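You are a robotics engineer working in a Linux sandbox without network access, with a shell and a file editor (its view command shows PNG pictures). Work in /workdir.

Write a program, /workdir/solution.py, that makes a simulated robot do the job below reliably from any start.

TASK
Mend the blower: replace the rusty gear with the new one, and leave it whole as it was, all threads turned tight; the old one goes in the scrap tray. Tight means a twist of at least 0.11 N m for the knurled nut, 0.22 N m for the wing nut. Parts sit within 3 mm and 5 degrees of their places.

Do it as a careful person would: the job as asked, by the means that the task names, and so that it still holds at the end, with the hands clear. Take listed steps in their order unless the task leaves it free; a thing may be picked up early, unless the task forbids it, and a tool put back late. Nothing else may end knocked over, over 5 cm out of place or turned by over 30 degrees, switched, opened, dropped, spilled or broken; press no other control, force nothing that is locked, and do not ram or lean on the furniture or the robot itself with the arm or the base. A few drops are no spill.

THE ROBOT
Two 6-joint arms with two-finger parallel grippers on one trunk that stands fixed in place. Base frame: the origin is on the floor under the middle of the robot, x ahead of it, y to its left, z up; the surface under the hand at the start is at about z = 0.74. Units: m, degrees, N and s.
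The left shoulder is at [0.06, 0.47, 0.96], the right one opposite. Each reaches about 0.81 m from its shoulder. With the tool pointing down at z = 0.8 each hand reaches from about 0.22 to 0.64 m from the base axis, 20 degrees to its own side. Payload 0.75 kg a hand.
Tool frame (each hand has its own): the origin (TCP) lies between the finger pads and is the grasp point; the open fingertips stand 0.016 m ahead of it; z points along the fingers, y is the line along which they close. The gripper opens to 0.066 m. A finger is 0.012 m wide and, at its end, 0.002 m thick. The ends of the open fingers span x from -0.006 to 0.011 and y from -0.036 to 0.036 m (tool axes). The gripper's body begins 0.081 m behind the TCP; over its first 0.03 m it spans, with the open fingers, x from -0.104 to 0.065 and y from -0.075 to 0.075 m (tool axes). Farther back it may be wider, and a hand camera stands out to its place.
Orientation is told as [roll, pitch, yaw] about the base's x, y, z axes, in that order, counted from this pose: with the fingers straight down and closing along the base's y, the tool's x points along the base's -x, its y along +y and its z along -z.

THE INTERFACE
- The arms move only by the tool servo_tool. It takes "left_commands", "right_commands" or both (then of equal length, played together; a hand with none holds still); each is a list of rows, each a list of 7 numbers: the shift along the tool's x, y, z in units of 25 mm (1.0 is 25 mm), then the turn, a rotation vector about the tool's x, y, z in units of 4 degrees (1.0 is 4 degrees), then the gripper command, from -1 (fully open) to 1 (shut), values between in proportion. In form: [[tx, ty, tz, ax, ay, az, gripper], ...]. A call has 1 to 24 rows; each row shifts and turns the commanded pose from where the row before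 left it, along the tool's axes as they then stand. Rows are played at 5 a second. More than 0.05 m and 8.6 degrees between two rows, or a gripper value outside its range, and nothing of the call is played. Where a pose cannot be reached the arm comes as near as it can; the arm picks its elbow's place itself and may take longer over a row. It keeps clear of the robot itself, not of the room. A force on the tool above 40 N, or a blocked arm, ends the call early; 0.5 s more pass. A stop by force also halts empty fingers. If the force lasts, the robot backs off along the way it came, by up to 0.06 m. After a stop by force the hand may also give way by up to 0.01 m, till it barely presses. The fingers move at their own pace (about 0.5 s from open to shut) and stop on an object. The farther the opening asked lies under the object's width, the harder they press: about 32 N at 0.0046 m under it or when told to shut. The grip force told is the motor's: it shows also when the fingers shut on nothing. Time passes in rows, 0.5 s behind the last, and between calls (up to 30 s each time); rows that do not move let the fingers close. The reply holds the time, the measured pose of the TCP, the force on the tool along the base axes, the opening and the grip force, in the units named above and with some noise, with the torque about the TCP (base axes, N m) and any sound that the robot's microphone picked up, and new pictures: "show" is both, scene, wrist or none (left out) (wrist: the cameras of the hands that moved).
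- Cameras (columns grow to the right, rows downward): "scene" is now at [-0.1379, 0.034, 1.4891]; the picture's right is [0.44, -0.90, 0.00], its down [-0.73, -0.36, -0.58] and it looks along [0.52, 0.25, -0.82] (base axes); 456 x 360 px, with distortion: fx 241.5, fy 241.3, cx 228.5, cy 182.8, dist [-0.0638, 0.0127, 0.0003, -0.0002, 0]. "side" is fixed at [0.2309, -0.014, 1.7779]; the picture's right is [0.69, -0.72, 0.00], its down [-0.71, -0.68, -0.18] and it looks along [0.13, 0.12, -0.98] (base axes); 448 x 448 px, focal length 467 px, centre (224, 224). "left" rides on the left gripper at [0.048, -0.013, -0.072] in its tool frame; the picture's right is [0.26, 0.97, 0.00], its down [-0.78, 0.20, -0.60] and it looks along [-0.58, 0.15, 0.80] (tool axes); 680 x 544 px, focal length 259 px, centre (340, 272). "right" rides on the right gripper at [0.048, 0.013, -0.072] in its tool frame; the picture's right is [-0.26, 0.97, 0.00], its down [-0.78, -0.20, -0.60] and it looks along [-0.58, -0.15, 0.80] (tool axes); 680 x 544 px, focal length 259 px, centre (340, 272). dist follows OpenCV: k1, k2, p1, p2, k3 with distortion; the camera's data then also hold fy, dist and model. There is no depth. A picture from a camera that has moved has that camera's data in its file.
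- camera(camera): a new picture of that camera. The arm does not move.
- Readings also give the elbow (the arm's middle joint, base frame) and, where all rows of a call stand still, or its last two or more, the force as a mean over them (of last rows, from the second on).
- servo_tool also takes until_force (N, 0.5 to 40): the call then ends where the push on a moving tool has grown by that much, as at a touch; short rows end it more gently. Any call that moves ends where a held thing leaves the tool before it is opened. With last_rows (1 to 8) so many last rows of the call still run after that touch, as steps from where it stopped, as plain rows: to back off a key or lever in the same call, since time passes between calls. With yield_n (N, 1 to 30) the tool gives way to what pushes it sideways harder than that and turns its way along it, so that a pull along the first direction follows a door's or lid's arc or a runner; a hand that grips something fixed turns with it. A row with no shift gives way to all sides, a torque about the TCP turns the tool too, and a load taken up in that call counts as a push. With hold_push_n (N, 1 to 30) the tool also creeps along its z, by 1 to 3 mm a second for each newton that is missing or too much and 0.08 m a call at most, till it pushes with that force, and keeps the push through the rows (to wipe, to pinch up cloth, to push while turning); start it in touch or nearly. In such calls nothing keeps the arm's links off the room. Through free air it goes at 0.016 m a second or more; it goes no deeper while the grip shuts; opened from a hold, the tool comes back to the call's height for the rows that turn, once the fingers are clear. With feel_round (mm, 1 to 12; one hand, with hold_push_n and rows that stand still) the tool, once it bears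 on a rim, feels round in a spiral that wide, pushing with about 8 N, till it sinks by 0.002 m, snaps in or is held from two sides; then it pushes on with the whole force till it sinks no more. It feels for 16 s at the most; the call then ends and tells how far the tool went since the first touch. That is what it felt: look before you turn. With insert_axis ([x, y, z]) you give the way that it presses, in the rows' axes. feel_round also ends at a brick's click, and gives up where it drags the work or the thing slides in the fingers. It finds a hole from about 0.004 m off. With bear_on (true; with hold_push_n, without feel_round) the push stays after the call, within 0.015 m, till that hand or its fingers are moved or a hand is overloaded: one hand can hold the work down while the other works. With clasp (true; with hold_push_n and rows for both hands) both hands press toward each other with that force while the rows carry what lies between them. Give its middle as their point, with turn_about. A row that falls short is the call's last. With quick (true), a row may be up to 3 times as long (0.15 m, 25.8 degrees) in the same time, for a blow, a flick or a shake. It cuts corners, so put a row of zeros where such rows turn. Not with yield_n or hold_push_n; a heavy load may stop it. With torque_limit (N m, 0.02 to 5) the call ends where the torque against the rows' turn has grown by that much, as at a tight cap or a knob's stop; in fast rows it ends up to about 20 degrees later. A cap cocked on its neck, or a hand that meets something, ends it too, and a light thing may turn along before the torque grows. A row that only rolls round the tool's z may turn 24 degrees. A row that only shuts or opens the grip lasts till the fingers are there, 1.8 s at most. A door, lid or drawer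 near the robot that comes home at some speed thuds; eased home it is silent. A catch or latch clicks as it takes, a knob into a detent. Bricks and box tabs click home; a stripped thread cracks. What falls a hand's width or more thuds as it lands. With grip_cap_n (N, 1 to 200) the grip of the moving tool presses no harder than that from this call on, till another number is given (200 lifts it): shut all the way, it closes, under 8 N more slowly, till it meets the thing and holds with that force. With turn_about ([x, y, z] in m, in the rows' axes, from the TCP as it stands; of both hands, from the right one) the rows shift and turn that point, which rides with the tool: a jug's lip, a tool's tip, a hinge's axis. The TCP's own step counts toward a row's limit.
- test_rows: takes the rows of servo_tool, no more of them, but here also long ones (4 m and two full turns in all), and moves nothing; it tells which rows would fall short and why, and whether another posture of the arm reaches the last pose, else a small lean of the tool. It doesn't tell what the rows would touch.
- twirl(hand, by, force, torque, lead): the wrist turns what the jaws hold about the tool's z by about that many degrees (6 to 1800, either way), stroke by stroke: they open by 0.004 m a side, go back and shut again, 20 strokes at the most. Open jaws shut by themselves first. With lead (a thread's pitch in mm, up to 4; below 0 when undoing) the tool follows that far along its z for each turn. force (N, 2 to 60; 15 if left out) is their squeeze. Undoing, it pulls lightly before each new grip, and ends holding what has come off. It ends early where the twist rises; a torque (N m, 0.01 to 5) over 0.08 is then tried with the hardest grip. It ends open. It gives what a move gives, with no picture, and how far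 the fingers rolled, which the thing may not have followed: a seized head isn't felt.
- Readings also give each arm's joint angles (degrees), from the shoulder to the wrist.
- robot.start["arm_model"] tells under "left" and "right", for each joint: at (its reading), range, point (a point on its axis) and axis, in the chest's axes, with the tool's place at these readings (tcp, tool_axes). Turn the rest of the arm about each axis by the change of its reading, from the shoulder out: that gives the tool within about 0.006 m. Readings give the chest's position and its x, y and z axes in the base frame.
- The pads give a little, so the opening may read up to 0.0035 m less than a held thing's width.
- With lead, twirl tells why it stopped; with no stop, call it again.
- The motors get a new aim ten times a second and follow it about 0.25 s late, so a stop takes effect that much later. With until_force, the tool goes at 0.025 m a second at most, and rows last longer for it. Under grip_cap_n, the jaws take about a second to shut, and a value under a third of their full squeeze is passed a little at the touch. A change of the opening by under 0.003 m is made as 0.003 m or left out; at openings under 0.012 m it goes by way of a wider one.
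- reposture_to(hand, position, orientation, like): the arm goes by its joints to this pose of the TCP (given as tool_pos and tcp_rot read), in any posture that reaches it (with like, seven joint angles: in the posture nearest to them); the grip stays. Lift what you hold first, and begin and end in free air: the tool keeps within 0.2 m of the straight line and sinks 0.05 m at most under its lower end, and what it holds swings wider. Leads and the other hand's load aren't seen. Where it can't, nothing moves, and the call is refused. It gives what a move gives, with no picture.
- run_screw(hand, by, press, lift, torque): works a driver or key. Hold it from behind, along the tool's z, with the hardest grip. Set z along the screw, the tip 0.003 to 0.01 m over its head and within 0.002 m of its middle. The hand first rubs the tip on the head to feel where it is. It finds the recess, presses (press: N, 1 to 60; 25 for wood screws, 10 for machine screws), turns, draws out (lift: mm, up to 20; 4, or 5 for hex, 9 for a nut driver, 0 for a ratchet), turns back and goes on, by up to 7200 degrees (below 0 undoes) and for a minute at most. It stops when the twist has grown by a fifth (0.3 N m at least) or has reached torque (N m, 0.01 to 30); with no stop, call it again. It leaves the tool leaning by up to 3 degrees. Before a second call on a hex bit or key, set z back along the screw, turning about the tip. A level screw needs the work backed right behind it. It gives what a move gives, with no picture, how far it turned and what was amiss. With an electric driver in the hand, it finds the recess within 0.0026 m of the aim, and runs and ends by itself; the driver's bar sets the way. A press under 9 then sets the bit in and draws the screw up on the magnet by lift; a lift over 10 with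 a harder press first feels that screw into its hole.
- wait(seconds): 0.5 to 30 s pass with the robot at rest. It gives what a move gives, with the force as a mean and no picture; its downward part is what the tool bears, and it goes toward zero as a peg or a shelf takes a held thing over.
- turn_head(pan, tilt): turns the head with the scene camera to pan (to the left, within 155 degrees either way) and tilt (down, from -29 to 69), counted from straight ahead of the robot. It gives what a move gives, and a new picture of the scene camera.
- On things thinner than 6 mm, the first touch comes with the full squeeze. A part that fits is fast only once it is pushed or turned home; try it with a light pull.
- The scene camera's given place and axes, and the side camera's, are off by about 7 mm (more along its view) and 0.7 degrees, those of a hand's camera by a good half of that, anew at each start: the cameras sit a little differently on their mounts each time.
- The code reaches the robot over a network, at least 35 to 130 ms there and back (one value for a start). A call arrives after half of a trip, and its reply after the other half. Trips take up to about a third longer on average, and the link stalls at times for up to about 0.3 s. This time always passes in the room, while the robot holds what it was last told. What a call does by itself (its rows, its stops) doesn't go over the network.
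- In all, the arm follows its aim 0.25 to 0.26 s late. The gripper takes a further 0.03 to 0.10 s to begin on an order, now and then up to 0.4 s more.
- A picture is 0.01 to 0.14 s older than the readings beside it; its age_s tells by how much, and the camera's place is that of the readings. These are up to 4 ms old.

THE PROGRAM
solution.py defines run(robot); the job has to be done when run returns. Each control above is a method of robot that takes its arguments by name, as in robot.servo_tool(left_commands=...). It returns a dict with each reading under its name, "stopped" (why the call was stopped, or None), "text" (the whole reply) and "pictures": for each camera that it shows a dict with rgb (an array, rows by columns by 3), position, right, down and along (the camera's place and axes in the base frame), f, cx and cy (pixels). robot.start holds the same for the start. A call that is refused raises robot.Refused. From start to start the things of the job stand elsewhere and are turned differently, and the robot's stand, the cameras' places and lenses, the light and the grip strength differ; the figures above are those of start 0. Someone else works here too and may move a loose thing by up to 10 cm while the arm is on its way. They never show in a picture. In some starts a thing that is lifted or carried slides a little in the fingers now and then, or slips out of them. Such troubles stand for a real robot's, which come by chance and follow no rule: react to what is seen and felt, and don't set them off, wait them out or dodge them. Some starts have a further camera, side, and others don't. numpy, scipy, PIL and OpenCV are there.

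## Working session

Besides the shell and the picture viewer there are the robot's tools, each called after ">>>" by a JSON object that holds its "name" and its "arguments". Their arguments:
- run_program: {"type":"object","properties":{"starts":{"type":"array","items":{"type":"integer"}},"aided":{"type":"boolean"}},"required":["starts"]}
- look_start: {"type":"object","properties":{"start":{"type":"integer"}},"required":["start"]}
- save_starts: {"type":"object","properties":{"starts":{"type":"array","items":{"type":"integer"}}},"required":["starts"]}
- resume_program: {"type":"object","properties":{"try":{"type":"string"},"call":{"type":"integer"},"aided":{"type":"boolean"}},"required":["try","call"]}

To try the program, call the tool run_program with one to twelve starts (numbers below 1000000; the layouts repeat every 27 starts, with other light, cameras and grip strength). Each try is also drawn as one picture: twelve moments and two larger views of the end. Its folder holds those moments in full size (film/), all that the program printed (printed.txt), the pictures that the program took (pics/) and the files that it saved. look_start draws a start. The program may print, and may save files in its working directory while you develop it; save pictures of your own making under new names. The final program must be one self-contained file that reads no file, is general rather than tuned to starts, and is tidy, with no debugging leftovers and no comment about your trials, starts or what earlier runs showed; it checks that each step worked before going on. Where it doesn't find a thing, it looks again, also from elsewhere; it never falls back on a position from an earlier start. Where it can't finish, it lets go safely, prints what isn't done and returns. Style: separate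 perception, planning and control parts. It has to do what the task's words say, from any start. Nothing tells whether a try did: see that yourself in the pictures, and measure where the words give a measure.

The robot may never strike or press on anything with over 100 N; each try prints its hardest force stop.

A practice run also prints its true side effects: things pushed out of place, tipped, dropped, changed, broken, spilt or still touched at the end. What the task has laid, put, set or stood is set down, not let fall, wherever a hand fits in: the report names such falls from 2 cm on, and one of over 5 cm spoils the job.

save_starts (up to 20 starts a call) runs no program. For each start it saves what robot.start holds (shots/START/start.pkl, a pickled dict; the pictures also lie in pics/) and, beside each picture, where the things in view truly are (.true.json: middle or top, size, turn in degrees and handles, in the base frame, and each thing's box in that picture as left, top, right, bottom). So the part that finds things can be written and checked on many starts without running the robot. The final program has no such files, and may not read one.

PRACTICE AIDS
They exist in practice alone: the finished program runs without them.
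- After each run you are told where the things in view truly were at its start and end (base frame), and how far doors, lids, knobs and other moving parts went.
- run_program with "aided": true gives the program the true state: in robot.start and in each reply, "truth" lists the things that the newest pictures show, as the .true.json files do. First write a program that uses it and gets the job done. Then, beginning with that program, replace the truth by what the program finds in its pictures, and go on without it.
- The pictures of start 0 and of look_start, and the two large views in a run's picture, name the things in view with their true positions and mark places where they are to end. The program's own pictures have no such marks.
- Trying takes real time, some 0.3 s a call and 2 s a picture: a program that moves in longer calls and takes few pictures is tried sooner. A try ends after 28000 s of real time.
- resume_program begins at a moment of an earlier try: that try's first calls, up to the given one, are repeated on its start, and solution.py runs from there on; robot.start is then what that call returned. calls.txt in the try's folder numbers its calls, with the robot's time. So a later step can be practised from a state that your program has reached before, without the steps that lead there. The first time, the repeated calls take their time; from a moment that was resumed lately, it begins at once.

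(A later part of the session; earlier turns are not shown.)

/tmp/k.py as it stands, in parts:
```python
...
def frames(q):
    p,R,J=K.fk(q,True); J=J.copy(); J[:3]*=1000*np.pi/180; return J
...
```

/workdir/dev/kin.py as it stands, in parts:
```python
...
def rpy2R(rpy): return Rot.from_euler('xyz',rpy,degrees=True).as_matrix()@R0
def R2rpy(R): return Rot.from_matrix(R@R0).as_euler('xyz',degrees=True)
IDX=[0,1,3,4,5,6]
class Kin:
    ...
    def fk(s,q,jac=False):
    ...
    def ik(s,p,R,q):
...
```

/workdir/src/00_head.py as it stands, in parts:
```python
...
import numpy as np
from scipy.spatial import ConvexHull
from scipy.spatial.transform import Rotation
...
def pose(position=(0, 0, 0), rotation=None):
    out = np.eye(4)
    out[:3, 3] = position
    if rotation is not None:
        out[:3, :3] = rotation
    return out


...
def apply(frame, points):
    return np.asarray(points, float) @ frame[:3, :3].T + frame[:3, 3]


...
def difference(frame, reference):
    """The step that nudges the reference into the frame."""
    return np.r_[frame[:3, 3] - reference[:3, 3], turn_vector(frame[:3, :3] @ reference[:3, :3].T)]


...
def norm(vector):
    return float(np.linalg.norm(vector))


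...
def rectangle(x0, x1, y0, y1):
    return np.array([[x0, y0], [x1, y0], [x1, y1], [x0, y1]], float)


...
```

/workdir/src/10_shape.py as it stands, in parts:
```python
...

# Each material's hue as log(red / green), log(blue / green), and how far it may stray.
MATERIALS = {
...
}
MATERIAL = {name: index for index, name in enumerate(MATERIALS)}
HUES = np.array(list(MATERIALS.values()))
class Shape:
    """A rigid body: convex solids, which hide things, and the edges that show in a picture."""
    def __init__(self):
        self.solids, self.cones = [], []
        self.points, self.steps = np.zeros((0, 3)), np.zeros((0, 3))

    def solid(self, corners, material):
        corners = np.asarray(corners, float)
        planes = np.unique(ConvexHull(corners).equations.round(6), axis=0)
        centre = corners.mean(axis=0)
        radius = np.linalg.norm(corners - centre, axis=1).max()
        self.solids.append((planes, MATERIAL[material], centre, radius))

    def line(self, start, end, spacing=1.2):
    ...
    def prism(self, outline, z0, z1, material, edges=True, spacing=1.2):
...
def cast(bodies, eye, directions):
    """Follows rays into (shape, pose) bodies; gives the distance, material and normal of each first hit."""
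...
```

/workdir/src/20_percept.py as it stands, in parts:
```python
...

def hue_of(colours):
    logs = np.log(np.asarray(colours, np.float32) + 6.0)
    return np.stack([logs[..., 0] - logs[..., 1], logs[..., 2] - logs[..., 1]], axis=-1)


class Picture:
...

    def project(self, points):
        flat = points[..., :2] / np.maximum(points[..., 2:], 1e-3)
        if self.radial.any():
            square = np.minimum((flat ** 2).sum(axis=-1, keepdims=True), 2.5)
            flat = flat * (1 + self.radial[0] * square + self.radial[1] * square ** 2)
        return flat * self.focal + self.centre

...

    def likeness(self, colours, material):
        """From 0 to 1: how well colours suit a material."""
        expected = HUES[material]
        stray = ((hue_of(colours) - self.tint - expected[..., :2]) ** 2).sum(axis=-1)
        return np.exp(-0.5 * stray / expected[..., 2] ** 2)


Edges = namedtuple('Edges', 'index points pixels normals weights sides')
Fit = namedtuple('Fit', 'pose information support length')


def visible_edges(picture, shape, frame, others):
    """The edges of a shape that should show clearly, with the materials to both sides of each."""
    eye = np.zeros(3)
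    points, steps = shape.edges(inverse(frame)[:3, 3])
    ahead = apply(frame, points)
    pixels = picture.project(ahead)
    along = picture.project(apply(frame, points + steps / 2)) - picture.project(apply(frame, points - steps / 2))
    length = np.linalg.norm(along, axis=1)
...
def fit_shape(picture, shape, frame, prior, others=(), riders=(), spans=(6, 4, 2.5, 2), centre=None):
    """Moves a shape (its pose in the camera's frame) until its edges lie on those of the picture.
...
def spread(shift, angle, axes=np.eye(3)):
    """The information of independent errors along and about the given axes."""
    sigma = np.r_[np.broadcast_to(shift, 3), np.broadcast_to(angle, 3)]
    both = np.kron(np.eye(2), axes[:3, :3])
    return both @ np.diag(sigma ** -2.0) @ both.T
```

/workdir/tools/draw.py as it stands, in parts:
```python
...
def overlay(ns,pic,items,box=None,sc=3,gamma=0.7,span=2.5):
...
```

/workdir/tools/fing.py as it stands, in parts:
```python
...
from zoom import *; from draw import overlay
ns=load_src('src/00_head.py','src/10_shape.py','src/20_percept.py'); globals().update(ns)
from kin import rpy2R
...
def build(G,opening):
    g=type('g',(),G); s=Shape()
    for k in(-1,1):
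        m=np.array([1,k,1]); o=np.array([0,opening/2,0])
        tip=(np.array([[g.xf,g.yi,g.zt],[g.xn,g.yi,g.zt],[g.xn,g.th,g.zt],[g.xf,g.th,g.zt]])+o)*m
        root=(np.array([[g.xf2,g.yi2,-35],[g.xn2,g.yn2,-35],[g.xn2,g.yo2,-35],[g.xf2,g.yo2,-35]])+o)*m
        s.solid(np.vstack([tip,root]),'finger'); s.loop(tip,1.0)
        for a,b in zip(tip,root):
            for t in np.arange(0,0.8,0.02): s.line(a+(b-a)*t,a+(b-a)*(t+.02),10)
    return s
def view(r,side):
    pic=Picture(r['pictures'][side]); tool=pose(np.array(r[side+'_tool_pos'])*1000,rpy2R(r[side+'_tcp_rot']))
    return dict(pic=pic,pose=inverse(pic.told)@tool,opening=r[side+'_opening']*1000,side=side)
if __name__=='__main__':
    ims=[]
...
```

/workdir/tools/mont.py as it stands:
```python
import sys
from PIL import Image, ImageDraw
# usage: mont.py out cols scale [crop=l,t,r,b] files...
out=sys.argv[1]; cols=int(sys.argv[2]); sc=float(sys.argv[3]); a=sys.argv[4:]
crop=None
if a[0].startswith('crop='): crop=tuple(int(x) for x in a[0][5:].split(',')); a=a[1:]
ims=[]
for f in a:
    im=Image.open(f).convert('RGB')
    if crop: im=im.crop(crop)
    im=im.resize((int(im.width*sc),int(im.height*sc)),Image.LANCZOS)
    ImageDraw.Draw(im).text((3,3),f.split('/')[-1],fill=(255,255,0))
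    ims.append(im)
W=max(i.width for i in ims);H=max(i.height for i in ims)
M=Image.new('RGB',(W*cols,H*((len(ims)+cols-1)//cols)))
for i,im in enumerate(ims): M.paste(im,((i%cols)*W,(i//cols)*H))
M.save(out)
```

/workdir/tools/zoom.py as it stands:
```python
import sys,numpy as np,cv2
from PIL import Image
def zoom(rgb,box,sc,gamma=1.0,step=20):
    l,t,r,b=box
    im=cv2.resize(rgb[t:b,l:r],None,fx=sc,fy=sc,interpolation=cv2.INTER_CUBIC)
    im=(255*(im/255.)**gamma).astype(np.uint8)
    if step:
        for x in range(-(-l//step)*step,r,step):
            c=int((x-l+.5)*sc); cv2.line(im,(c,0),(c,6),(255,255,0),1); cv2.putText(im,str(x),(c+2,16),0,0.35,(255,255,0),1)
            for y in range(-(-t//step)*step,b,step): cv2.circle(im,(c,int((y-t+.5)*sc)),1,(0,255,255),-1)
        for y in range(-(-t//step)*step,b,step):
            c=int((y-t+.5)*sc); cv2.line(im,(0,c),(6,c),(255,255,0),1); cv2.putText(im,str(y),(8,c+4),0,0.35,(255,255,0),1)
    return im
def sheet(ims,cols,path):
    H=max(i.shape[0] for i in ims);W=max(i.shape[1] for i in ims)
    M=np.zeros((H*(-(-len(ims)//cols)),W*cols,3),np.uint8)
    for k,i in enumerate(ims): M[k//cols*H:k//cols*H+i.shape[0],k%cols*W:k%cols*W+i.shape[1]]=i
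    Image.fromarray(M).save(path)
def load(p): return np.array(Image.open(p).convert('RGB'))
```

>>> {"name": "run_program", "arguments": {"starts": [4], "aided": true}}

```text
start 4: the program ran to its end; ended at 72 s after 81 calls; force stops 0; side effects: none; picture: runs/009_start4/film.png
truly, at the start (base frame, m): blower housing middle [0.404, 0.052, 0.81], turned -86.0 degrees; new gear middle [0.505, 0.27, 0.757], turned -135.0 degrees; crank wheel middle [0.399, 0.112, 0.836], turned -86.0 degrees; gear bridge middle [0.402, 0.08, 0.83], turned -86.0 degrees; crank middle [0.361, 0.11, 0.886], turned -176.0 degrees; knurled nut middle [0.399, 0.112, 0.879], turned -86.0 degrees; wing nut middle [0.396, 0.158, 0.846], turned -86.0 degrees; wing nut middle [0.407, 0.003, 0.846], turned -86.0 degrees; rusty gear middle [0.402, 0.072, 0.808], turned -86.0 degrees; tray top [0.409, -0.175, 0.744], turned -80.0 degrees; scrap tray middle [0.409, -0.175, 0.754], turned -80.0 degrees
truly, at the end (base frame, m): blower housing middle [0.404, 0.052, 0.81], turned -86.0 degrees; new gear middle [0.505, 0.27, 0.757], turned -135.0 degrees; crank wheel middle [0.399, 0.112, 0.836], turned -86.0 degrees; gear bridge middle [0.402, 0.08, 0.83], turned -86.0 degrees; crank middle [0.361, 0.11, 0.886], turned -176.0 degrees; knurled nut middle [0.399, 0.112, 0.879], turned -86.0 degrees; wing nut middle [0.396, 0.158, 0.846], turned -86.0 degrees; wing nut middle [0.407, 0.003, 0.846], turned -86.0 degrees; rusty gear middle [0.402, 0.072, 0.808], turned -86.0 degrees; tray top [0.409, -0.175, 0.744], turned -80.0 degrees; scrap tray middle [0.409, -0.175, 0.754], turned -80.0 degrees; blower leaflet middle [0.673, 0.203, 0.873], turned -95.0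 degrees
 0.67  1.48  0.86 -0.2   0.14]
j 3 1.20 [ 1.23  0.74  1.37  0.84 -0.06  0.15]
j 4 0.12 [ 1.24  0.74  1.38  0.84 -0.07  0.16]
j 4 0.24 [1.24 0.77 1.3  0.88 0.4  0.16]
j 4 0.36 [1.25 0.7  1.43 1.01 0.24 0.22]
j 4 0.48 [1.25 0.7  1.43 1.01 0.24 0.22]
j 4 0.60 [1.25 0.79 1.18 1.03 0.91 0.24]
j 4 0.72 [1.27 0.79 1.19 1.03 0.91 0.25]
j 4 0.84 [1.25 0.79 1.18 1.03 0.91 0.24]
j 4 0.96 [1.25 0.8  1.19 1.03 0.89 0.24]
j 4 1.08 [1.28 0.79 1.19 1.   1.1  0.28]
j 4 1.20 [1.29 0.8  1.21 1.   1.08 0.29]
j 5 0.12 [1.29 0.78 1.25 1.   1.05 0.29]
j 5 0.24 [1.29 0.77 1.29 1.   1.02 0.28]
j 5 0.36 [1.29 0.85 1.18 0.98 1.15 0.3 ]
j 5 0.48 [1.25 0.85 1.2  1.08 1.15 0.22]
j 5 0.60 [1.27 0.87 1.23 1.19 1.11 0.3 ]
j 5 0.72 [1.27 0.85 1.27 1.19 1.08 0.3 ]
j 5 0.84 [1.22 0.86 1.31 1.29 1.06 0.23]
j 5 0.96 [1.23 0.83 1.33 0.97 1.31 0.84]
j 5 1.08 [1.25 0.88 1.22 1.17 1.49 0.91]
j 5 1.20 [1.25 0.91 1.14 1.17 1.54 0.9 ]
z [-0.05 -0.85  0.17  0.04 -0.51  0.29] [-2.14 -0.61 -6.31]
z [-0.04 -0.8   0.29  0.03 -0.68  0.2 ] [-2.04 -0.51 -5.31]
z [-0.02 -0.72  0.3   0.02 -0.67  0.22] [-1.84 -0.41 -4.61]
z [-0.01 -0.66  0.35  0.   -0.69  0.24] [-1.54 -0.31 -3.81]
z [ 0.   -0.62  0.42 -0.01 -0.69  0.25] [-1.14 -0.21 -3.21]
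z [-0.03 -0.59  0.52  0.08 -0.71  0.2 ] [-0.64 -0.11 -2.41]
z [-0.03 -0.54  0.59  0.06 -0.73  0.2 ] [-0.24 -0.11 -1.71]
z [-0.   -0.58  0.47  0.06 -0.57  0.13] [-0.44  0.09 -2.61]
z [-0.02 -0.55  0.42  0.06 -0.55  0.11] [-0.54 -0.11 -2.61]
z [-0.01 -0.51  0.42  0.06 -0.6   0.12] [-0.64 -0.01 -2.21]
z [-0.02 -0.61  0.53  0.06 -0.6   0.12] [-0.24 -0.01 -2.61]
z [-0.03 -0.55  0.48  0.06 -0.61  0.11] [-0.44 -0.11 -2.31]
z [-0.01 -0.43  0.33  0.04 -0.48  0.14] [-0.64 -0.01 -2.01]
z [-0.01 -0.45  0.36  0.04 -0.5   0.13] [-0.54 -0.01 -2.01]
z4slow [-0.   -0.49  0.48  0.04 -0.58  0.14] [-0.24  0.09 -1.81]
z4slow [-0.02 -0.33  0.14  0.06 -0.49  0.12] [-1.54 -0.21 -2.11]
z4slow [-0.02 -0.3   0.1   0.04 -0.38  0.03] [-1.34 -0.21 -2.01]
z4slow [-0.02 -0.33 -0.01  0.07 -0.43  0.01] [-2.24 -0.31 -2.81]
z4slow [-0.06 -0.3  -0.04  0.06 -0.44 -0.03] [-2.34 -0.61 -2.61]
z4slow [-0.03 -0.08 -0.26  0.02 -0.14  0.02] [-2.14 -0.51 -1.81]
z4 [-0.01 -0.15 -0.14  0.04 -0.3   0.03] [-2.14 -0.31 -1.81]
z4 [-0.05 -0.25  0.04  0.05 -0.46 -0.01] [-1.94 -0.51 -1.91]
z4 [-0.02 -0.26  0.2   0.04 -0.52  0.02] [-1.24 -0.21 -1.21]
z4 [ 0.   -0.2   0.07  0.03 -0.45 -0.05] [-1.64 -0.11 -1.31]
z4 [-0.01 -0.18  0.04  0.03 -0.43 -0.06] [-1.74 -0.21 -1.31]
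z4 [-0.02 -0.24  0.05  0.03 -0.4  -0.08] [-1.64 -0.31 -1.71]
```

```bash
cd /workdir; head -56 runs/009_start4/printed.txt
```

```text
tiny [ 0.18  0.38  0.58 -0.1   0.24  0.21]
tiny [ 0.18  0.4   0.56 -0.1   0.24  0.21]
tiny [ 0.17  0.45  0.48 -0.1   0.27  0.2 ]
tiny [ 0.16  0.41  0.52 -0.08  0.17  0.18]
j 0 0.12 [ 0.1   0.45  0.47 -0.08  0.18  0.13]
j 0 0.24 [ 0.1   0.48  0.44 -0.08  0.18  0.13]
j 0 0.36 [ 0.14  0.51  0.39 -0.08  0.2   0.17]
j 0 0.48 [ 0.42  0.49  0.36 -0.18  0.24  0.28]
j 0 0.60 [ 0.49  0.49  0.38 -0.17  0.12  0.24]
j 0 0.72 [ 0.56  0.43  0.53 -0.17  0.03  0.22]
j 0 0.84 [ 0.6   0.53  0.25  0.06  0.14 -0.02]
j 0 0.96 [0.72 0.57 0.21 0.06 0.15 0.  ]
j 0 1.08 [ 0.88  0.53  0.28  0.05  0.12 -0.04]
j 0 1.20 [ 0.98  0.53  0.23  0.05  0.16 -0.04]
j 2 0.12 [1.02 0.54 0.23 0.06 0.15 0.01]
j 2 0.24 [1.03 0.55 0.25 0.06 0.12 0.02]
j 2 0.36 [ 1.21  0.61  0.19 -0.17  0.19  0.27]
j 2 0.48 [ 1.23  0.6   0.25 -0.17  0.14  0.29]
j 2 0.60 [ 1.19  0.61  0.5  -0.1   0.09  0.22]
j 2 0.72 [ 1.2   0.64  0.84 -0.11 -0.18  0.24]
j 2 0.84 [ 1.17  0.64  0.88 -0.01 -0.2   0.18]
j 2 0.96 [ 1.19  0.61  1.08 -0.04 -0.17  0.21]
j 2 1.08 [ 1.22  0.63  1.23 -0.07 -0.15  0.25]
j 2 1.20 [ 1.22  0.64  1.25  0.01 -0.07  0.22]
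j 3 0.12 [ 1.21  0.63  1.3   0.01 -0.1   0.21]
j 3 0.24 [ 1.22  0.71  1.19 -0.    0.02  0.23]
j 3 0.36 [ 1.22  0.72  1.2  -0.    0.    0.23]
j 3 0.48 [ 1.25  0.69  1.25 -0.   -0.02  0.26]
j 3 0.60 [1.25 0.69 1.25 0.21 0.02 0.29]
j 3 0.72 [ 1.24  0.67  1.34  0.44 -0.13  0.2 ]
j 3 0.84 [ 1.24  0.73  1.28  0.42 -0.02  0.21]
j 3 0.96 [ 1.25  0.72  1.32  0.63 -0.03  0.25]
j 3 1.08 [ 1.22  0.67  1.48  0.86 -0.2   0.14]
j 3 1.20 [ 1.23  0.74  1.37  0.84 -0.06  0.15]
j 4 0.12 [ 1.24  0.74  1.38  0.84 -0.07  0.16]
j 4 0.24 [1.24 0.77 1.3  0.88 0.4  0.16]
j 4 0.36 [1.25 0.7  1.43 1.01 0.24 0.22]
j 4 0.48 [1.25 0.7  1.43 1.01 0.24 0.22]
j 4 0.60 [1.25 0.79 1.18 1.03 0.91 0.24]
j 4 0.72 [1.27 0.79 1.19 1.03 0.91 0.25]
j 4 0.84 [1.25 0.79 1.18 1.03 0.91 0.24]
j 4 0.96 [1.25 0.8  1.19 1.03 0.89 0.24]
j 4 1.08 [1.28 0.79 1.19 1.   1.1  0.28]
j 4 1.20 [1.29 0.8  1.21 1.   1.08 0.29]
j 5 0.12 [1.29 0.78 1.25 1.   1.05 0.29]
j 5 0.24 [1.29 0.77 1.29 1.   1.02 0.28]
j 5 0.36 [1.29 0.85 1.18 0.98 1.15 0.3 ]
j 5 0.48 [1.25 0.85 1.2  1.08 1.15 0.22]
j 5 0.60 [1.27 0.87 1.23 1.19 1.11 0.3 ]
j 5 0.72 [1.27 0.85 1.27 1.19 1.08 0.3 ]
j 5 0.84 [1.22 0.86 1.31 1.29 1.06 0.23]
j 5 0.96 [1.23 0.83 1.33 0.97 1.31 0.84]
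j 5 1.08 [1.25 0.88 1.22 1.17 1.49 0.91]
j 5 1.20 [1.25 0.91 1.14 1.17 1.54 0.9 ]
z [-0.05 -0.85  0.17  0.04 -0.51  0.29] [-2.14 -0.61 -6.31]
z [-0.04 -0.8   0.29  0.03 -0.68  0.2 ] [-2.04 -0.51 -5.31]
```

```bash
cd /workdir; cat > /tmp/a.py <<'E'
import sys; sys.path.insert(0,'/workdir/dev')
from kin import *
import pickle
np.set_printoptions(precision=2,suppress=True,linewidth=200)
T=pickle.load(open('runs/006_start4/trace.pkl','rb')); K=Kin(pickle.load(open('shots/4/start.pkl','rb')),'left')
idx=[i for i,r in enumerate(T) if 88.3<r['time_s']<110]
r0=T[idx[0]]; j0=np.array(r0['left_joint angles'])[IDX]; q0=None
for i in idx[:21]:
    r=T[i]; j=np.array(r['left_joint angles'])[IDX]; p=np.array(r['left_tool_pos']); q=K.ik(p,rpy2R(r['left_tcp_rot']),j)
    pf,Rf=K.fk(j)
    print(j-j0,q-j,(p-r0['left_tool_pos'])*1000,(p-pf)*1000,r['left_tcp_rot'],R2rpy(Rf))
E
python /tmp/a.py
```

```text
[0. 0. 0. 0. 0. 0.] [-0.07  0.05 -0.05  0.11  0.09 -0.11] [0. 0. 0.] [-0.05  0.11 -0.08] [-0.6, 0.6, 0.1] [-0.54  0.49  0.06]
[0.2 0.  0.  0.  0.  0.2] [-0.02  0.05 -0.02 -0.02  0.08  0.03] [-0.4 -0.9 -0.1] [-0.19  0.22 -0.18] [-0.5, 0.6, 0.1] [-0.54  0.49  0.06]
[ 0.2  0.   0.1  0.6  0.2 -0.2] [-0.04  0.06 -0.1   0.    0.06 -0.11] [-1.5 -2.2 -0.2] [0.42 0.08 0.07] [-0.9, 0.9, 0.0] [-0.9   0.89  0.07]
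[0.2 0.  0.1 0.6 0.5 0.3] [-0.    0.07 -0.03 -0.02 -0.02 -0.05] [-2.8 -2.  -0.5] [ 0.14  0.05 -0.25] [-0.8, 1.2, 0.5] [-0.82  1.18  0.56]
[0.5 0.  0.3 0.6 0.6 0.4] [-0.09  0.   -0.05  0.08  0.06 -0.01] [-4.8 -2.9 -0.8] [0.25 0.22 0.19] [-0.8, 1.5, 0.5] [-0.75  1.48  0.36]
[0.7 0.1 0.5 0.6 0.6 0.7] [-0.06  0.03 -0.05  0.05  0.04 -0.16] [-6.7 -3.6 -2.2] [0.18 0.11 0.04] [-0.7, 1.8, 0.4] [-0.66  1.77  0.47]
[1.1 0.2 0.7 0.6 0.6 1. ] [-0.01  0.    0.    0.05  0.02 -0.01] [-9.1 -5.3 -3.5] [-0.12 -0.05 -0.02] [-0.6, 2.1, 0.4] [-0.57  2.06  0.37]
[1.1 0.3 1.  1.1 0.9 1. ] [-0.02  0.   -0.03  0.06 -0.02 -0.07] [-12.3  -5.8  -4.9] [ 0.27 -0.13  0.09] [-0.8, 2.8, 0.7] [-0.74  2.84  0.71]
[1.1 0.4 1.  1.1 0.9 1. ] [-0.09 -0.02 -0.02  0.1  -0.01 -0.06] [-12.5  -5.5  -5.3] [0.27 0.12 0.19] [-0.8, 2.9, 0.8] [-0.71  2.93  0.71]
[1.  0.5 0.8 1.1 0.9 1. ] [-0.01  0.03  0.08 -0.03 -0.03  0.  ] [-11.9  -5.2  -5.7] [-0.46  0.25 -0.42] [-0.7, 2.9, 0.8] [-0.74  2.84  0.81]
[0.7 0.6 0.8 1.1 1.  0.3] [-0.06 -0.03 -0.06 -0.08 -0.02 -0.01] [-10.9  -3.5  -5.4] [0.68 0.37 0.36] [-0.7, 2.9, 0.4] [-0.73  3.02  0.4 ]
[0.7 0.6 0.7 0.4 0.7 0.8] [-0.1  -0.03 -0.01  0.1   0.01 -0.11] [-9.3 -2.3 -5.3] [0.15 0.22 0.19] [-0.4, 2.5, 0.5] [-0.32  2.51  0.44]
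[0.7 0.6 0.5 0.4 0.3 0.8] [-0.13 -0.04  0.06  0.04 -0.05 -0.1 ] [-6.7 -2.6 -4.8] [0.01 0.6  0.02] [-0.5, 1.9, 0.5] [-0.46  1.93  0.44]
[0.4 0.6 0.4 0.4 0.4 0.1] [-0.1  -0.03 -0.06  0.    0.06 -0.04] [-5.6 -1.4 -4.1] [0.37 0.42 0.35] [-0.5, 1.9, 0.1] [-0.49  1.92  0.04]
[0.1 0.5 0.4 0.3 0.4 0. ] [-0.02  0.05 -0.06  0.06 -0.01 -0.13] [-5.  -0.3 -4. ] [ 0.33 -0.16 -0.06] [-0.5, 1.8, 0.1] [-0.45  1.81  0.17]
[ 0.   0.5  0.2  0.3  0.  -0.1] [ 0.    0.03  0.06  0.04 -0.01  0.  ] [-2.9 -0.3 -3.6] [-0.44 -0.01 -0.36] [-0.6, 1.3, 0.2] [-0.59  1.22  0.17]
[-0.2  0.5  0.1  0.3 -0.2 -0.7] [ 0.02  0.05 -0.01 -0.06  0.05  0.09] [-1.   0.5 -3.1] [-0.17  0.11 -0.22] [-0.6, 1.0, -0.2] [-0.67  0.92 -0.23]
[-0.2  0.5 -0.1 -0.5 -0.2 -0.3] [-0.02 -0.01  0.03  0.07 -0.03 -0.1 ] [ 0.9  2.  -2.2] [-0.1  -0.04 -0.05] [-0.2, 0.6, -0.4] [-0.14  0.6  -0.38]
[-0.2  0.5 -0.4 -0.5 -0.2 -0.3] [-0.07 -0.02  0.07 -0.02 -0.06 -0.08] [ 2.9  2.  -1.2] [-0.18  0.45 -0.17] [-0.2, 0.3, -0.4] [-0.21  0.31 -0.38]
[-0.4  0.4 -0.5 -0.6 -0.6 -0.4] [-0.1  -0.01 -0.02  0.03  0.02 -0.08] [5.8 2.7 0. ] [0.18 0.41 0.12] [-0.3, -0.3, -0.3] [-0.27 -0.29 -0.34]
[-0.7  0.2 -0.8 -0.6 -0.5 -0.6] [-0.   -0.01  0.03 -0.09 -0.03  0.  ] [8.  3.6 2. ] [-0.08  0.25 -0.09] [-0.3, -0.7, -0.3] [-0.36 -0.68 -0.24]
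```

```bash
cd /workdir; cat > /tmp/a.py <<'E'
import json,glob,numpy as np
def lean(r,z):
    for a in range(0,80):
        if np.hypot(r-200*np.sin(np.radians(a)),z+200*np.cos(np.radians(a))-960)<602: return a
    return 99
L=np.array([60,470]);R=np.array([60,-470])
for st in range(27):
    T={}
    for f in glob.glob(f'shots/{st}/pics/*.true.json'):
        for t in json.load(open(f))['things']:
            if 'centre' in t: T[t['name']]=t
    g=np.array(T['rusty gear']['centre'][:2])*1000; b=T['gear bridge']; yaw=np.radians(b['yaw']); wb=g+70*np.array([np.cos(yaw),np.sin(yaw)])
    s='%2d gear %s yaw %4d R %d lean %2d | wingB L %d (%d) R %d (%d)'%(st,g,b['yaw'],np.linalg.norm(g-R),lean(np.linalg.norm(g-R),860),np.linalg.norm(wb-L),lean(np.linalg.norm(wb-L),875),np.linalg.norm(wb-R),lean(np.linalg.norm(wb-R),875))
    if 'scrap tray' in T:
        t=np.array(T['scrap tray']['centre'][:2])*1000; d=np.linalg.norm(t-L); s+=' | tray %s L %d lean %d'%(t,d,lean(d-25,790))
    if 'blower leaflet' in T: s+=' leaf %s %d'%(T['blower leaflet']['centre'][:2],T['blower leaflet']['yaw'])
    print(s)
E
python /tmp/a.py; python tools/mont.py out/a.png 6 0.62 $(for i in 0 1 3 5 6 7 8 9 10 13 14 15 16 17 19 22 23 26; do echo shots/$i/pics/000_scene.png; done)
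```

```text
 0 gear [456. 213.] yaw  -62 R 789 lean 71 | wingB L 534 (0) R 754 (51) | tray [334. -68.] L 603 lean 0
 1 gear [415. 117.] yaw  -98 R 685 lean 27 | wingB L 545 (0) R 622 (9) | tray [ 433. -192.] L 759 lean 42
 2 gear [433. 115.] yaw  -91 R 693 lean 29 | wingB L 564 (0) R 635 (13) | tray [ 359. -240.] L 770 lean 47
 3 gear [405. 106.] yaw  -84 R 671 lean 23 | wingB L 558 (0) R 616 (8) | tray [ 363. -248.] L 779 lean 51
 4 gear [402.  72.] yaw  -86 R 640 lean 14 | wingB L 582 (0) R 585 (0) | tray [ 409. -175.] L 733 lean 33
 5 gear [457. 113.] yaw  -86 R 705 lean 33 | wingB L 586 (0) R 651 (18) | tray [ 524. -208.] L 821 lean 99 leaf [0.739, 0.205] -105
 6 gear [370. 212.] yaw -135 R 749 lean 48 | wingB L 403 (0) R 684 (27) | tray [330. -84.] L 616 lean 0
 7 gear [442.  54.] yaw  -95 R 648 lean 16 | wingB L 614 (7) R 589 (0) | tray [ 476. -242.] L 824 lean 99 leaf [0.708, 0.156] -81
 8 gear [490. 190.] yaw  -82 R 787 lean 69 | wingB L 561 (0) R 736 (44) | tray [460. -68.] L 670 lean 13
 9 gear [394. 106.] yaw -109 R 665 lean 21 | wingB L 530 (0) R 597 (2) | tray [ 401. -210.] L 760 lean 43
10 gear [383. 252.] yaw -120 R 790 lean 72 | wingB L 400 (0) R 721 (39)
11 gear [404. 150.] yaw  -39 R 709 lean 34 | wingB L 539 (0) R 700 (32) | tray [ 423. -139.] L 708 lean 25
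12 gear [432. 110.] yaw  -92 R 689 lean 28 | wingB L 566 (0) R 629 (12) | tray [ 428. -215.] L 777 lean 50
13 gear [397.  64.] yaw -123 R 631 lean 11 | wingB L 552 (0) R 561 (0) | tray [ 388. -219.] L 763 lean 44 leaf [0.722, -0.047] -87
14 gear [385. 111.] yaw -108 R 665 lean 21 | wingB L 522 (0) R 597 (2) | tray [ 400. -247.] L 793 lean 59 leaf [0.648, 0.221] -94
15 gear [421. 148.] yaw -137 R 715 lean 36 | wingB L 482 (0) R 648 (17) | tray [ 311. -130.] L 650 lean 7 leaf [0.764, 0.248] -86
16 gear [374.  34.] yaw -109 R 593 lean  1 | wingB L 580 (0) R 525 (0) | tray [ 371. -244.] L 778 lean 51
17 gear [397. 249.] yaw -125 R 794 lean 77 | wingB L 406 (0) R 725 (40)
18 gear [458. 180.] yaw  -59 R 762 lean 54 | wingB L 557 (0) R 732 (43) | tray [ 336. -171.] L 697 lean 21
19 gear [421.  80.] yaw  -76 R 657 lean 19 | wingB L 593 (1) R 612 (7) | tray [ 368. -252.] L 784 lean 54
20 gear [427. 108.] yaw  -52 R 684 lean 27 | wingB L 584 (0) R 664 (21) | tray [ 393. -200.] L 748 lean 38
21 gear [429. 119.] yaw -103 R 695 lean 30 | wingB L 548 (0) R 629 (11) | tray [ 364. -233.] L 765 lean 45
22 gear [425.  72.] yaw -111 R 653 lean 17 | wingB L 574 (0) R 585 (0) leaf [0.692, 0.174] -93
23 gear [383. 181.] yaw -112 R 726 lean 40 | wingB L 461 (0) R 656 (19) | tray [354. -97.] L 638 lean 4
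24 gear [415.  90.] yaw  -55 R 663 lean 20 | wingB L 589 (0) R 639 (14) | tray [ 447. -205.] L 778 lean 50
25 gear [459. 116.] yaw  -99 R 708 lean 34 | wingB L 574 (0) R 646 (16) | tray [ 409. -222.] L 775 lean 49
26 gear [362.  35.] yaw  -86 R 588 lean  0 | wingB L 590 (0) R 532 (0) | tray [ 396. -236.] L 781 lean 52 leaf [0.654, -0.058] -78
```

View /workdir/out/a.png

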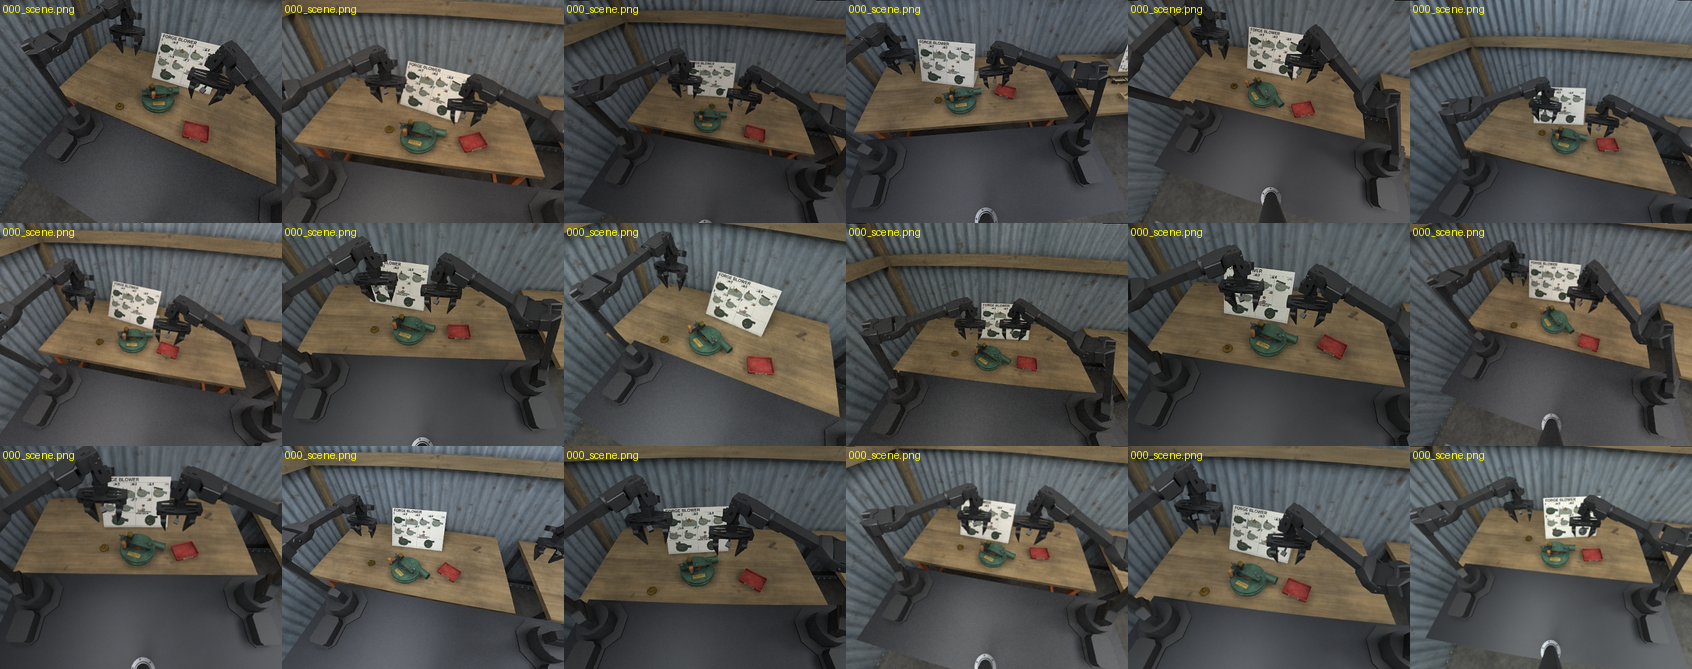

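```bash
cd /workdir; python - <<'E'
s=open('src/10_shape.py').read()
a=s.index("# Each material's hue"); b=s.index("MATERIAL = {")
s=s[:a]+'''# How each material looks beside the wooden table top: the shift of its hue, as log(red / green) and
# log(blue / green), how far that may stray, and its least and greatest relative brightness.
TABLE_HUE = (0.15, -0.29)
MATERIALS = {
    'table': (0.0, 0.0, 0.08, 0.3, 1.6), 'green': (-0.39, 0.13, 0.12, 0.15, 1.4),
    'label': (0.03, -0.34, 0.13, 0.4, 1.8), 'bolt': (-0.10, 0.21, 0.13, 0.15, 2.0),
    'steel': (-0.14, 0.26, 0.10, 0.15, 2.5), 'iron': (-0.15, 0.29, 0.10, 0.05, 1.0),
    'brass': (0.05, -0.46, 0.17, 0.2, 2.0), 'rust': (0.13, 0.08, 0.12, 0.15, 1.2),
    'handle': (0.27, -0.2, 0.15, 0.2, 1.8), 'red': (0.75, 0.3, 0.25, 0.2, 1.6),
    'paper': (-0.11, 0.18, 0.07, 1.3, 4.0), 'finger': (-0.15, 0.26, 0.12, 0.01, 0.45),
    'hole': (0.0, 0.0, 9.0, 0.01, 9.0), 'unknown': (0.0, 0.0, 9.0, 0.01, 9.0),
}
'''+s[b:].replace("HUES = ","LOOKS = ")
open('src/10_shape.py','w').write(s)

s=open('src/20_percept.py').read()
a=s.index("def hue_of"); b=s.index("    def project(")
s=s[:a]+'''def tones_of(colours):
    """The two hue figures and the log brightness of colours."""
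    logs = np.log(np.asarray(colours, np.float32) + 6.0)
    brightness = np.log(np.mean(colours, axis=-1) + 1.0)
    return np.stack([logs[..., 0] - logs[..., 1], logs[..., 2] - logs[..., 1], brightness], axis=-1)


def table_tones(rgb):
    """How the table top looks in this picture; all other colours are judged against it."""
    tones = tones_of(cv2.blur(rgb, (5, 5))[::5, ::5]).reshape(-1, 3)
    tones, middle = tones[tones[:, 2] > math.log(35)], np.r_[TABLE_HUE, math.log(100)]
    for radius in (0.14, 0.11, 0.08, 0.06, 0.05):
        near = np.linalg.norm(tones[:, :2] - middle[:2], axis=1) < radius
        if near.sum() > 60:
            middle = np.median(tones[near], axis=0)
    return middle


class Picture:
    """A picture with its lens; points are given in the camera's frame (right, down, along)."""

    def __init__(self, data):
        self.rgb = np.asarray(data['rgb'])[..., :3].astype(np.float32)
        self.focal = np.array([data['f'], data.get('fy', data['f'])], float)
        self.centre = np.array([data['cx'], data['cy']], float) - 0.5
        self.radial = np.asarray(data.get('dist', np.zeros(5)), float)[:2]
        axes = Rotation.from_matrix(np.array([data['right'], data['down'], data['along']], float).T)
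        self.told = pose(np.asarray(data['position'], float) * 1000, axes.as_matrix())
        self.table, self.maps = table_tones(self.rgb), {}

'''+s[b:]
a=s.index("    def likeness("); b=s.index("Edges = namedtuple")
s=s[:a]+'''    def likeness(self, colours, material):
        """From 0 to 1: how well colours suit a material."""
        look, tones = LOOKS[material], tones_of(colours) - self.table
        stray = ((tones[..., :2] - look[..., :2]) ** 2).sum(axis=-1) / look[..., 2] ** 2
        excess = tones[..., 2] - np.clip(tones[..., 2], np.log(look[..., 3]), np.log(look[..., 4]))
        return np.exp(-0.5 * (stray + (excess / 0.2) ** 2))

    def shows(self, material, points, beyond=0.0):
        """The likeness to a material at the places where points appear; beyond, outside the picture."""
        if material not in self.maps:
            self.maps[material] = self.likeness(cv2.GaussianBlur(self.rgb, (0, 0), 0.8), material)
        pixels = self.project(points)
        inside = self.inside(pixels) & (points[..., 2] > 5)
        column, row = np.moveaxis((pixels * inside[..., None]).round().astype(int), -1, 0)
        return np.where(inside, self.maps[material][row, column], beyond)


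'''+s[b:]
s+='''

def stencil(picture, bodies, others, cells=40):
    """Points on the bodies and just round them, each with a material and a weight for or against it."""
    corners = np.vstack([apply(frame, shape.corners) for shape, frame in bodies])
    pixels = picture.project(corners[corners[:, 2] > 5]) if (corners[:, 2] > 5).any() else np.zeros((1, 2))
    low, high = np.clip(pixels.min(axis=0), -400, 1000), np.clip(pixels.max(axis=0), -400, 1000)
    step = max(math.sqrt(np.prod(high - low)) / cells, 0.7)
    grid = np.stack(np.meshgrid(*[np.arange(a - 3 * step, b + 3 * step, step) for a, b in zip(low, high)]), axis=-1)
    rays = picture.rays(grid.reshape(-1, 2))
    distance, material, _ = cast(bodies, np.zeros(3), rays)
    own = np.isfinite(distance)
    if not own.any():
        return np.zeros((0, 3)), np.zeros(0, int), np.zeros(0)
    gap, nearest = distance_transform_edt(~own.reshape(grid.shape[:2]), return_indices=True)
    nearest = np.ravel_multi_index(nearest, grid.shape[:2]).ravel()
    distance, material = distance[nearest], material[nearest]
    cover, covering, _ = cast(others, np.zeros(3), rays)
    keep = (gap.ravel() < 3.1) & (cover > distance) & (LOOKS[material, 2] < 1) & (own | (covering != material))
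    weights = np.zeros(len(rays))
    for kind in np.unique(material[keep & own]):
        group = keep & own & (material == kind)
        weights[group] = group.sum() ** -0.5
    weights /= max(weights.sum(), 1e-9)
    weights[keep & ~own] = -0.8 / max((keep & ~own).sum(), 1)
    return rays[keep] * distance[keep, None], material[keep], weights[keep]


def best_match(picture, bodies, others, frames, shifts, cells=40):
    """Tries the bodies (placed in each frame) at all shifts; gives the best score, up to 1, and its frame."""
    def scores(points, material, weights, offsets):
        return sum(picture.shows(kind, points[material == kind] + offsets[:, None], 0.15) @ weights[material == kind]
                   for kind in np.unique(material))

    best = (-1.0, frames[0])
    for frame in frames:
        sample = stencil(picture, [(shape, frame @ place) for shape, place in bodies], others, cells)
        if len(sample[0]) < 20:
            continue
        tried = shifts
        if len(shifts) > 300:
            some = np.arange(0, len(sample[0]), 7)
            tried = shifts[np.argsort(-scores(*(column[some] for column in sample), shifts))[:150]]
        values = scores(*sample, tried)
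        if values.max() > best[0]:
            best = (float(values.max()), pose(frame[:3, 3] + tried[values.argmax()], frame[:3, :3]))
    return best


def lattice(reach, step):
    """Points at regular steps within the given reach along each axis."""
    axes = [np.arange(-(extent // step), extent // step + 1) * step for extent in reach]
    return np.stack(np.meshgrid(*axes), axis=-1).reshape(-1, len(reach))
'''
open('src/20_percept.py','w').write(s)
s=open('src/00_head.py').read()
s=s.replace("from scipy.spatial import ConvexHull","from scipy.ndimage import distance_transform_edt\nfrom scipy.spatial import ConvexHull")
open('src/00_head.py','w').write(s)
s=open('src/10_shape.py').read()
s=s.replace("self.points, self.steps = np.zeros((0, 3)), np.zeros((0, 3))","self.corners, self.points, self.steps = np.zeros((3, 0, 3))")
s=s.replace("        self.solids.append((planes, MATERIAL[material], centre, radius))","        self.solids.append((planes, MATERIAL[material], centre, radius))\n        self.corners = np.vstack([self.corners, corners])")
open('src/10_shape.py','w').write(s)
s=open('tools/fing.py').read()
a=s.index("if __name__")
s=s[:a]+'''def fitf(v,G):
    S=build(G,v['opening'])
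    sc,f0=best_match(v['pic'],[(S,np.eye(4))],[],[v['pose']],lattice((10,10,10),1.25),90)
    f=fit_shape(v['pic'],S,f0,spread(4,0.3),spans=(6,4,3,2),centre=v['pose'])
    return S,sc,f
if __name__=='__main__':
    ims=[]
    import time
    for st,side in((4,'left'),(3,'right'),(5,'left'),(11,'left')):
        v=view(pickle.load(open(f'shots/{st}/start.pkl','rb')),side); t=time.time()
        S,sc,f=fitf(v,F)
        print(np.round(difference(f.pose,v['pose']),2),sc,f.support,time.time()-t)
        ims.append(overlay(ns,v['pic'],[(S,f.pose,[])],(80,130,600,440),1.5))
    sheet(ims,2,'out/a.png')
'''
open('tools/fing.py','w').write(s)
E
python tools/fing.py
```

```text
[ 0.16 -1.96 -0.27 -0.04 -0.   -0.03] 0.5977540171422194 0.38162891070762683 0.4143025875091553
[-2.93 -0.5  -0.92 -0.02  0.01  0.02] 0.5670580047176559 0.22591560469959135 0.28145647048950195
[ 0.18 -1.38 -0.39 -0.05 -0.01 -0.02] 0.5881033017763042 0.3748512852713907 0.27030396461486816
[-1.68 -0.06 -0.34 -0.04 -0.    0.  ] 0.595190883493324 0.4527553048341544 0.2736029624938965
```

View /workdir/out/a.png

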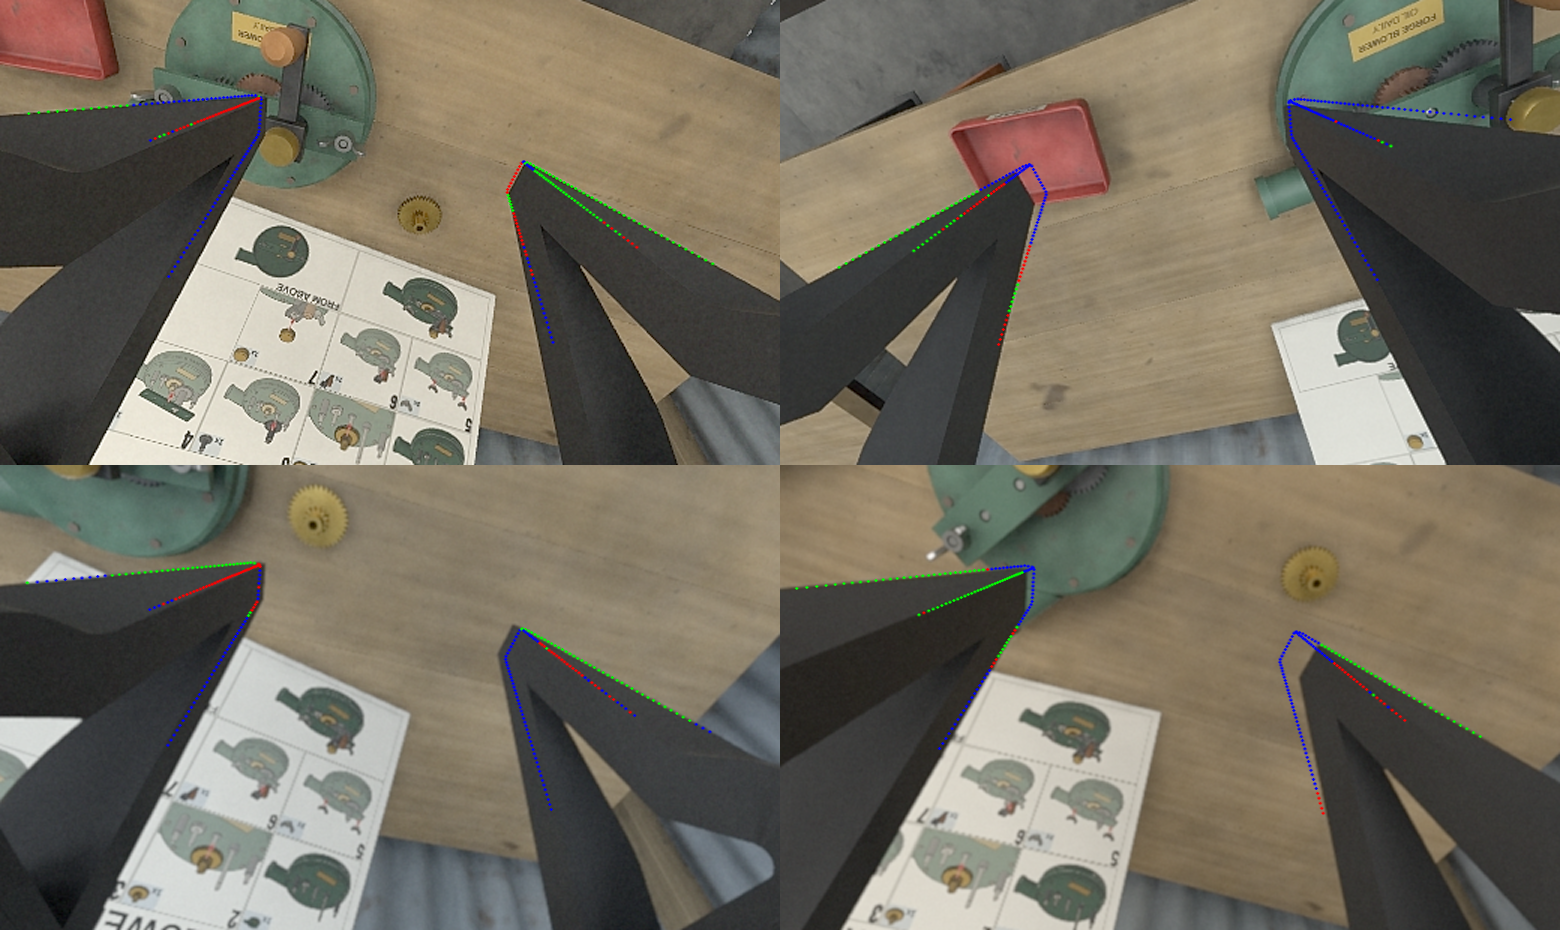

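```bash
cd /workdir; python - <<'E'
s=open('tools/fing.py').read()
s=s.replace("        for a,b in zip(tip,root):","        s.solid(np.vstack([root,(np.array([[x,y,z] for x,z in((24,-38),(24,-64),(-25,-64),(-17,-38)) for y in(5,28)])+o)*m]),'unknown')\n        for a,b in zip(tip,root):")
s=s.replace("def fitf(v,G):","BACK=Shape(); BACK.prism(rectangle(-900,900,-900,900),200,210,'hole',False); BACK=[(BACK,np.eye(4))]\ndef fitf(v,G):").replace("centre=v['pose'])","others=BACK,centre=v['pose'])").replace("f.pose,[])","f.pose,BACK)")
open('tools/fing.py','w').write(s)
E
python tools/fing.py
```

```text
[ 0.25 -1.92 -0.26 -0.09 -0.   -0.02] 0.796316333371252 0.6067265430772765 0.0994880199432373
[-4.92  0.12  0.66 -0.07 -0.    0.04] 0.781426657752446 0.6050220658671417 0.08576583862304688
[ 0.21 -1.53  0.1  -0.05 -0.02 -0.02] 0.824076201332003 0.5367529779684383 0.0889139175415039
[-1.39 -0.13  0.33 -0.05 -0.02  0.04] 0.810341374661568 0.4541143015659499 0.08918213844299316
```

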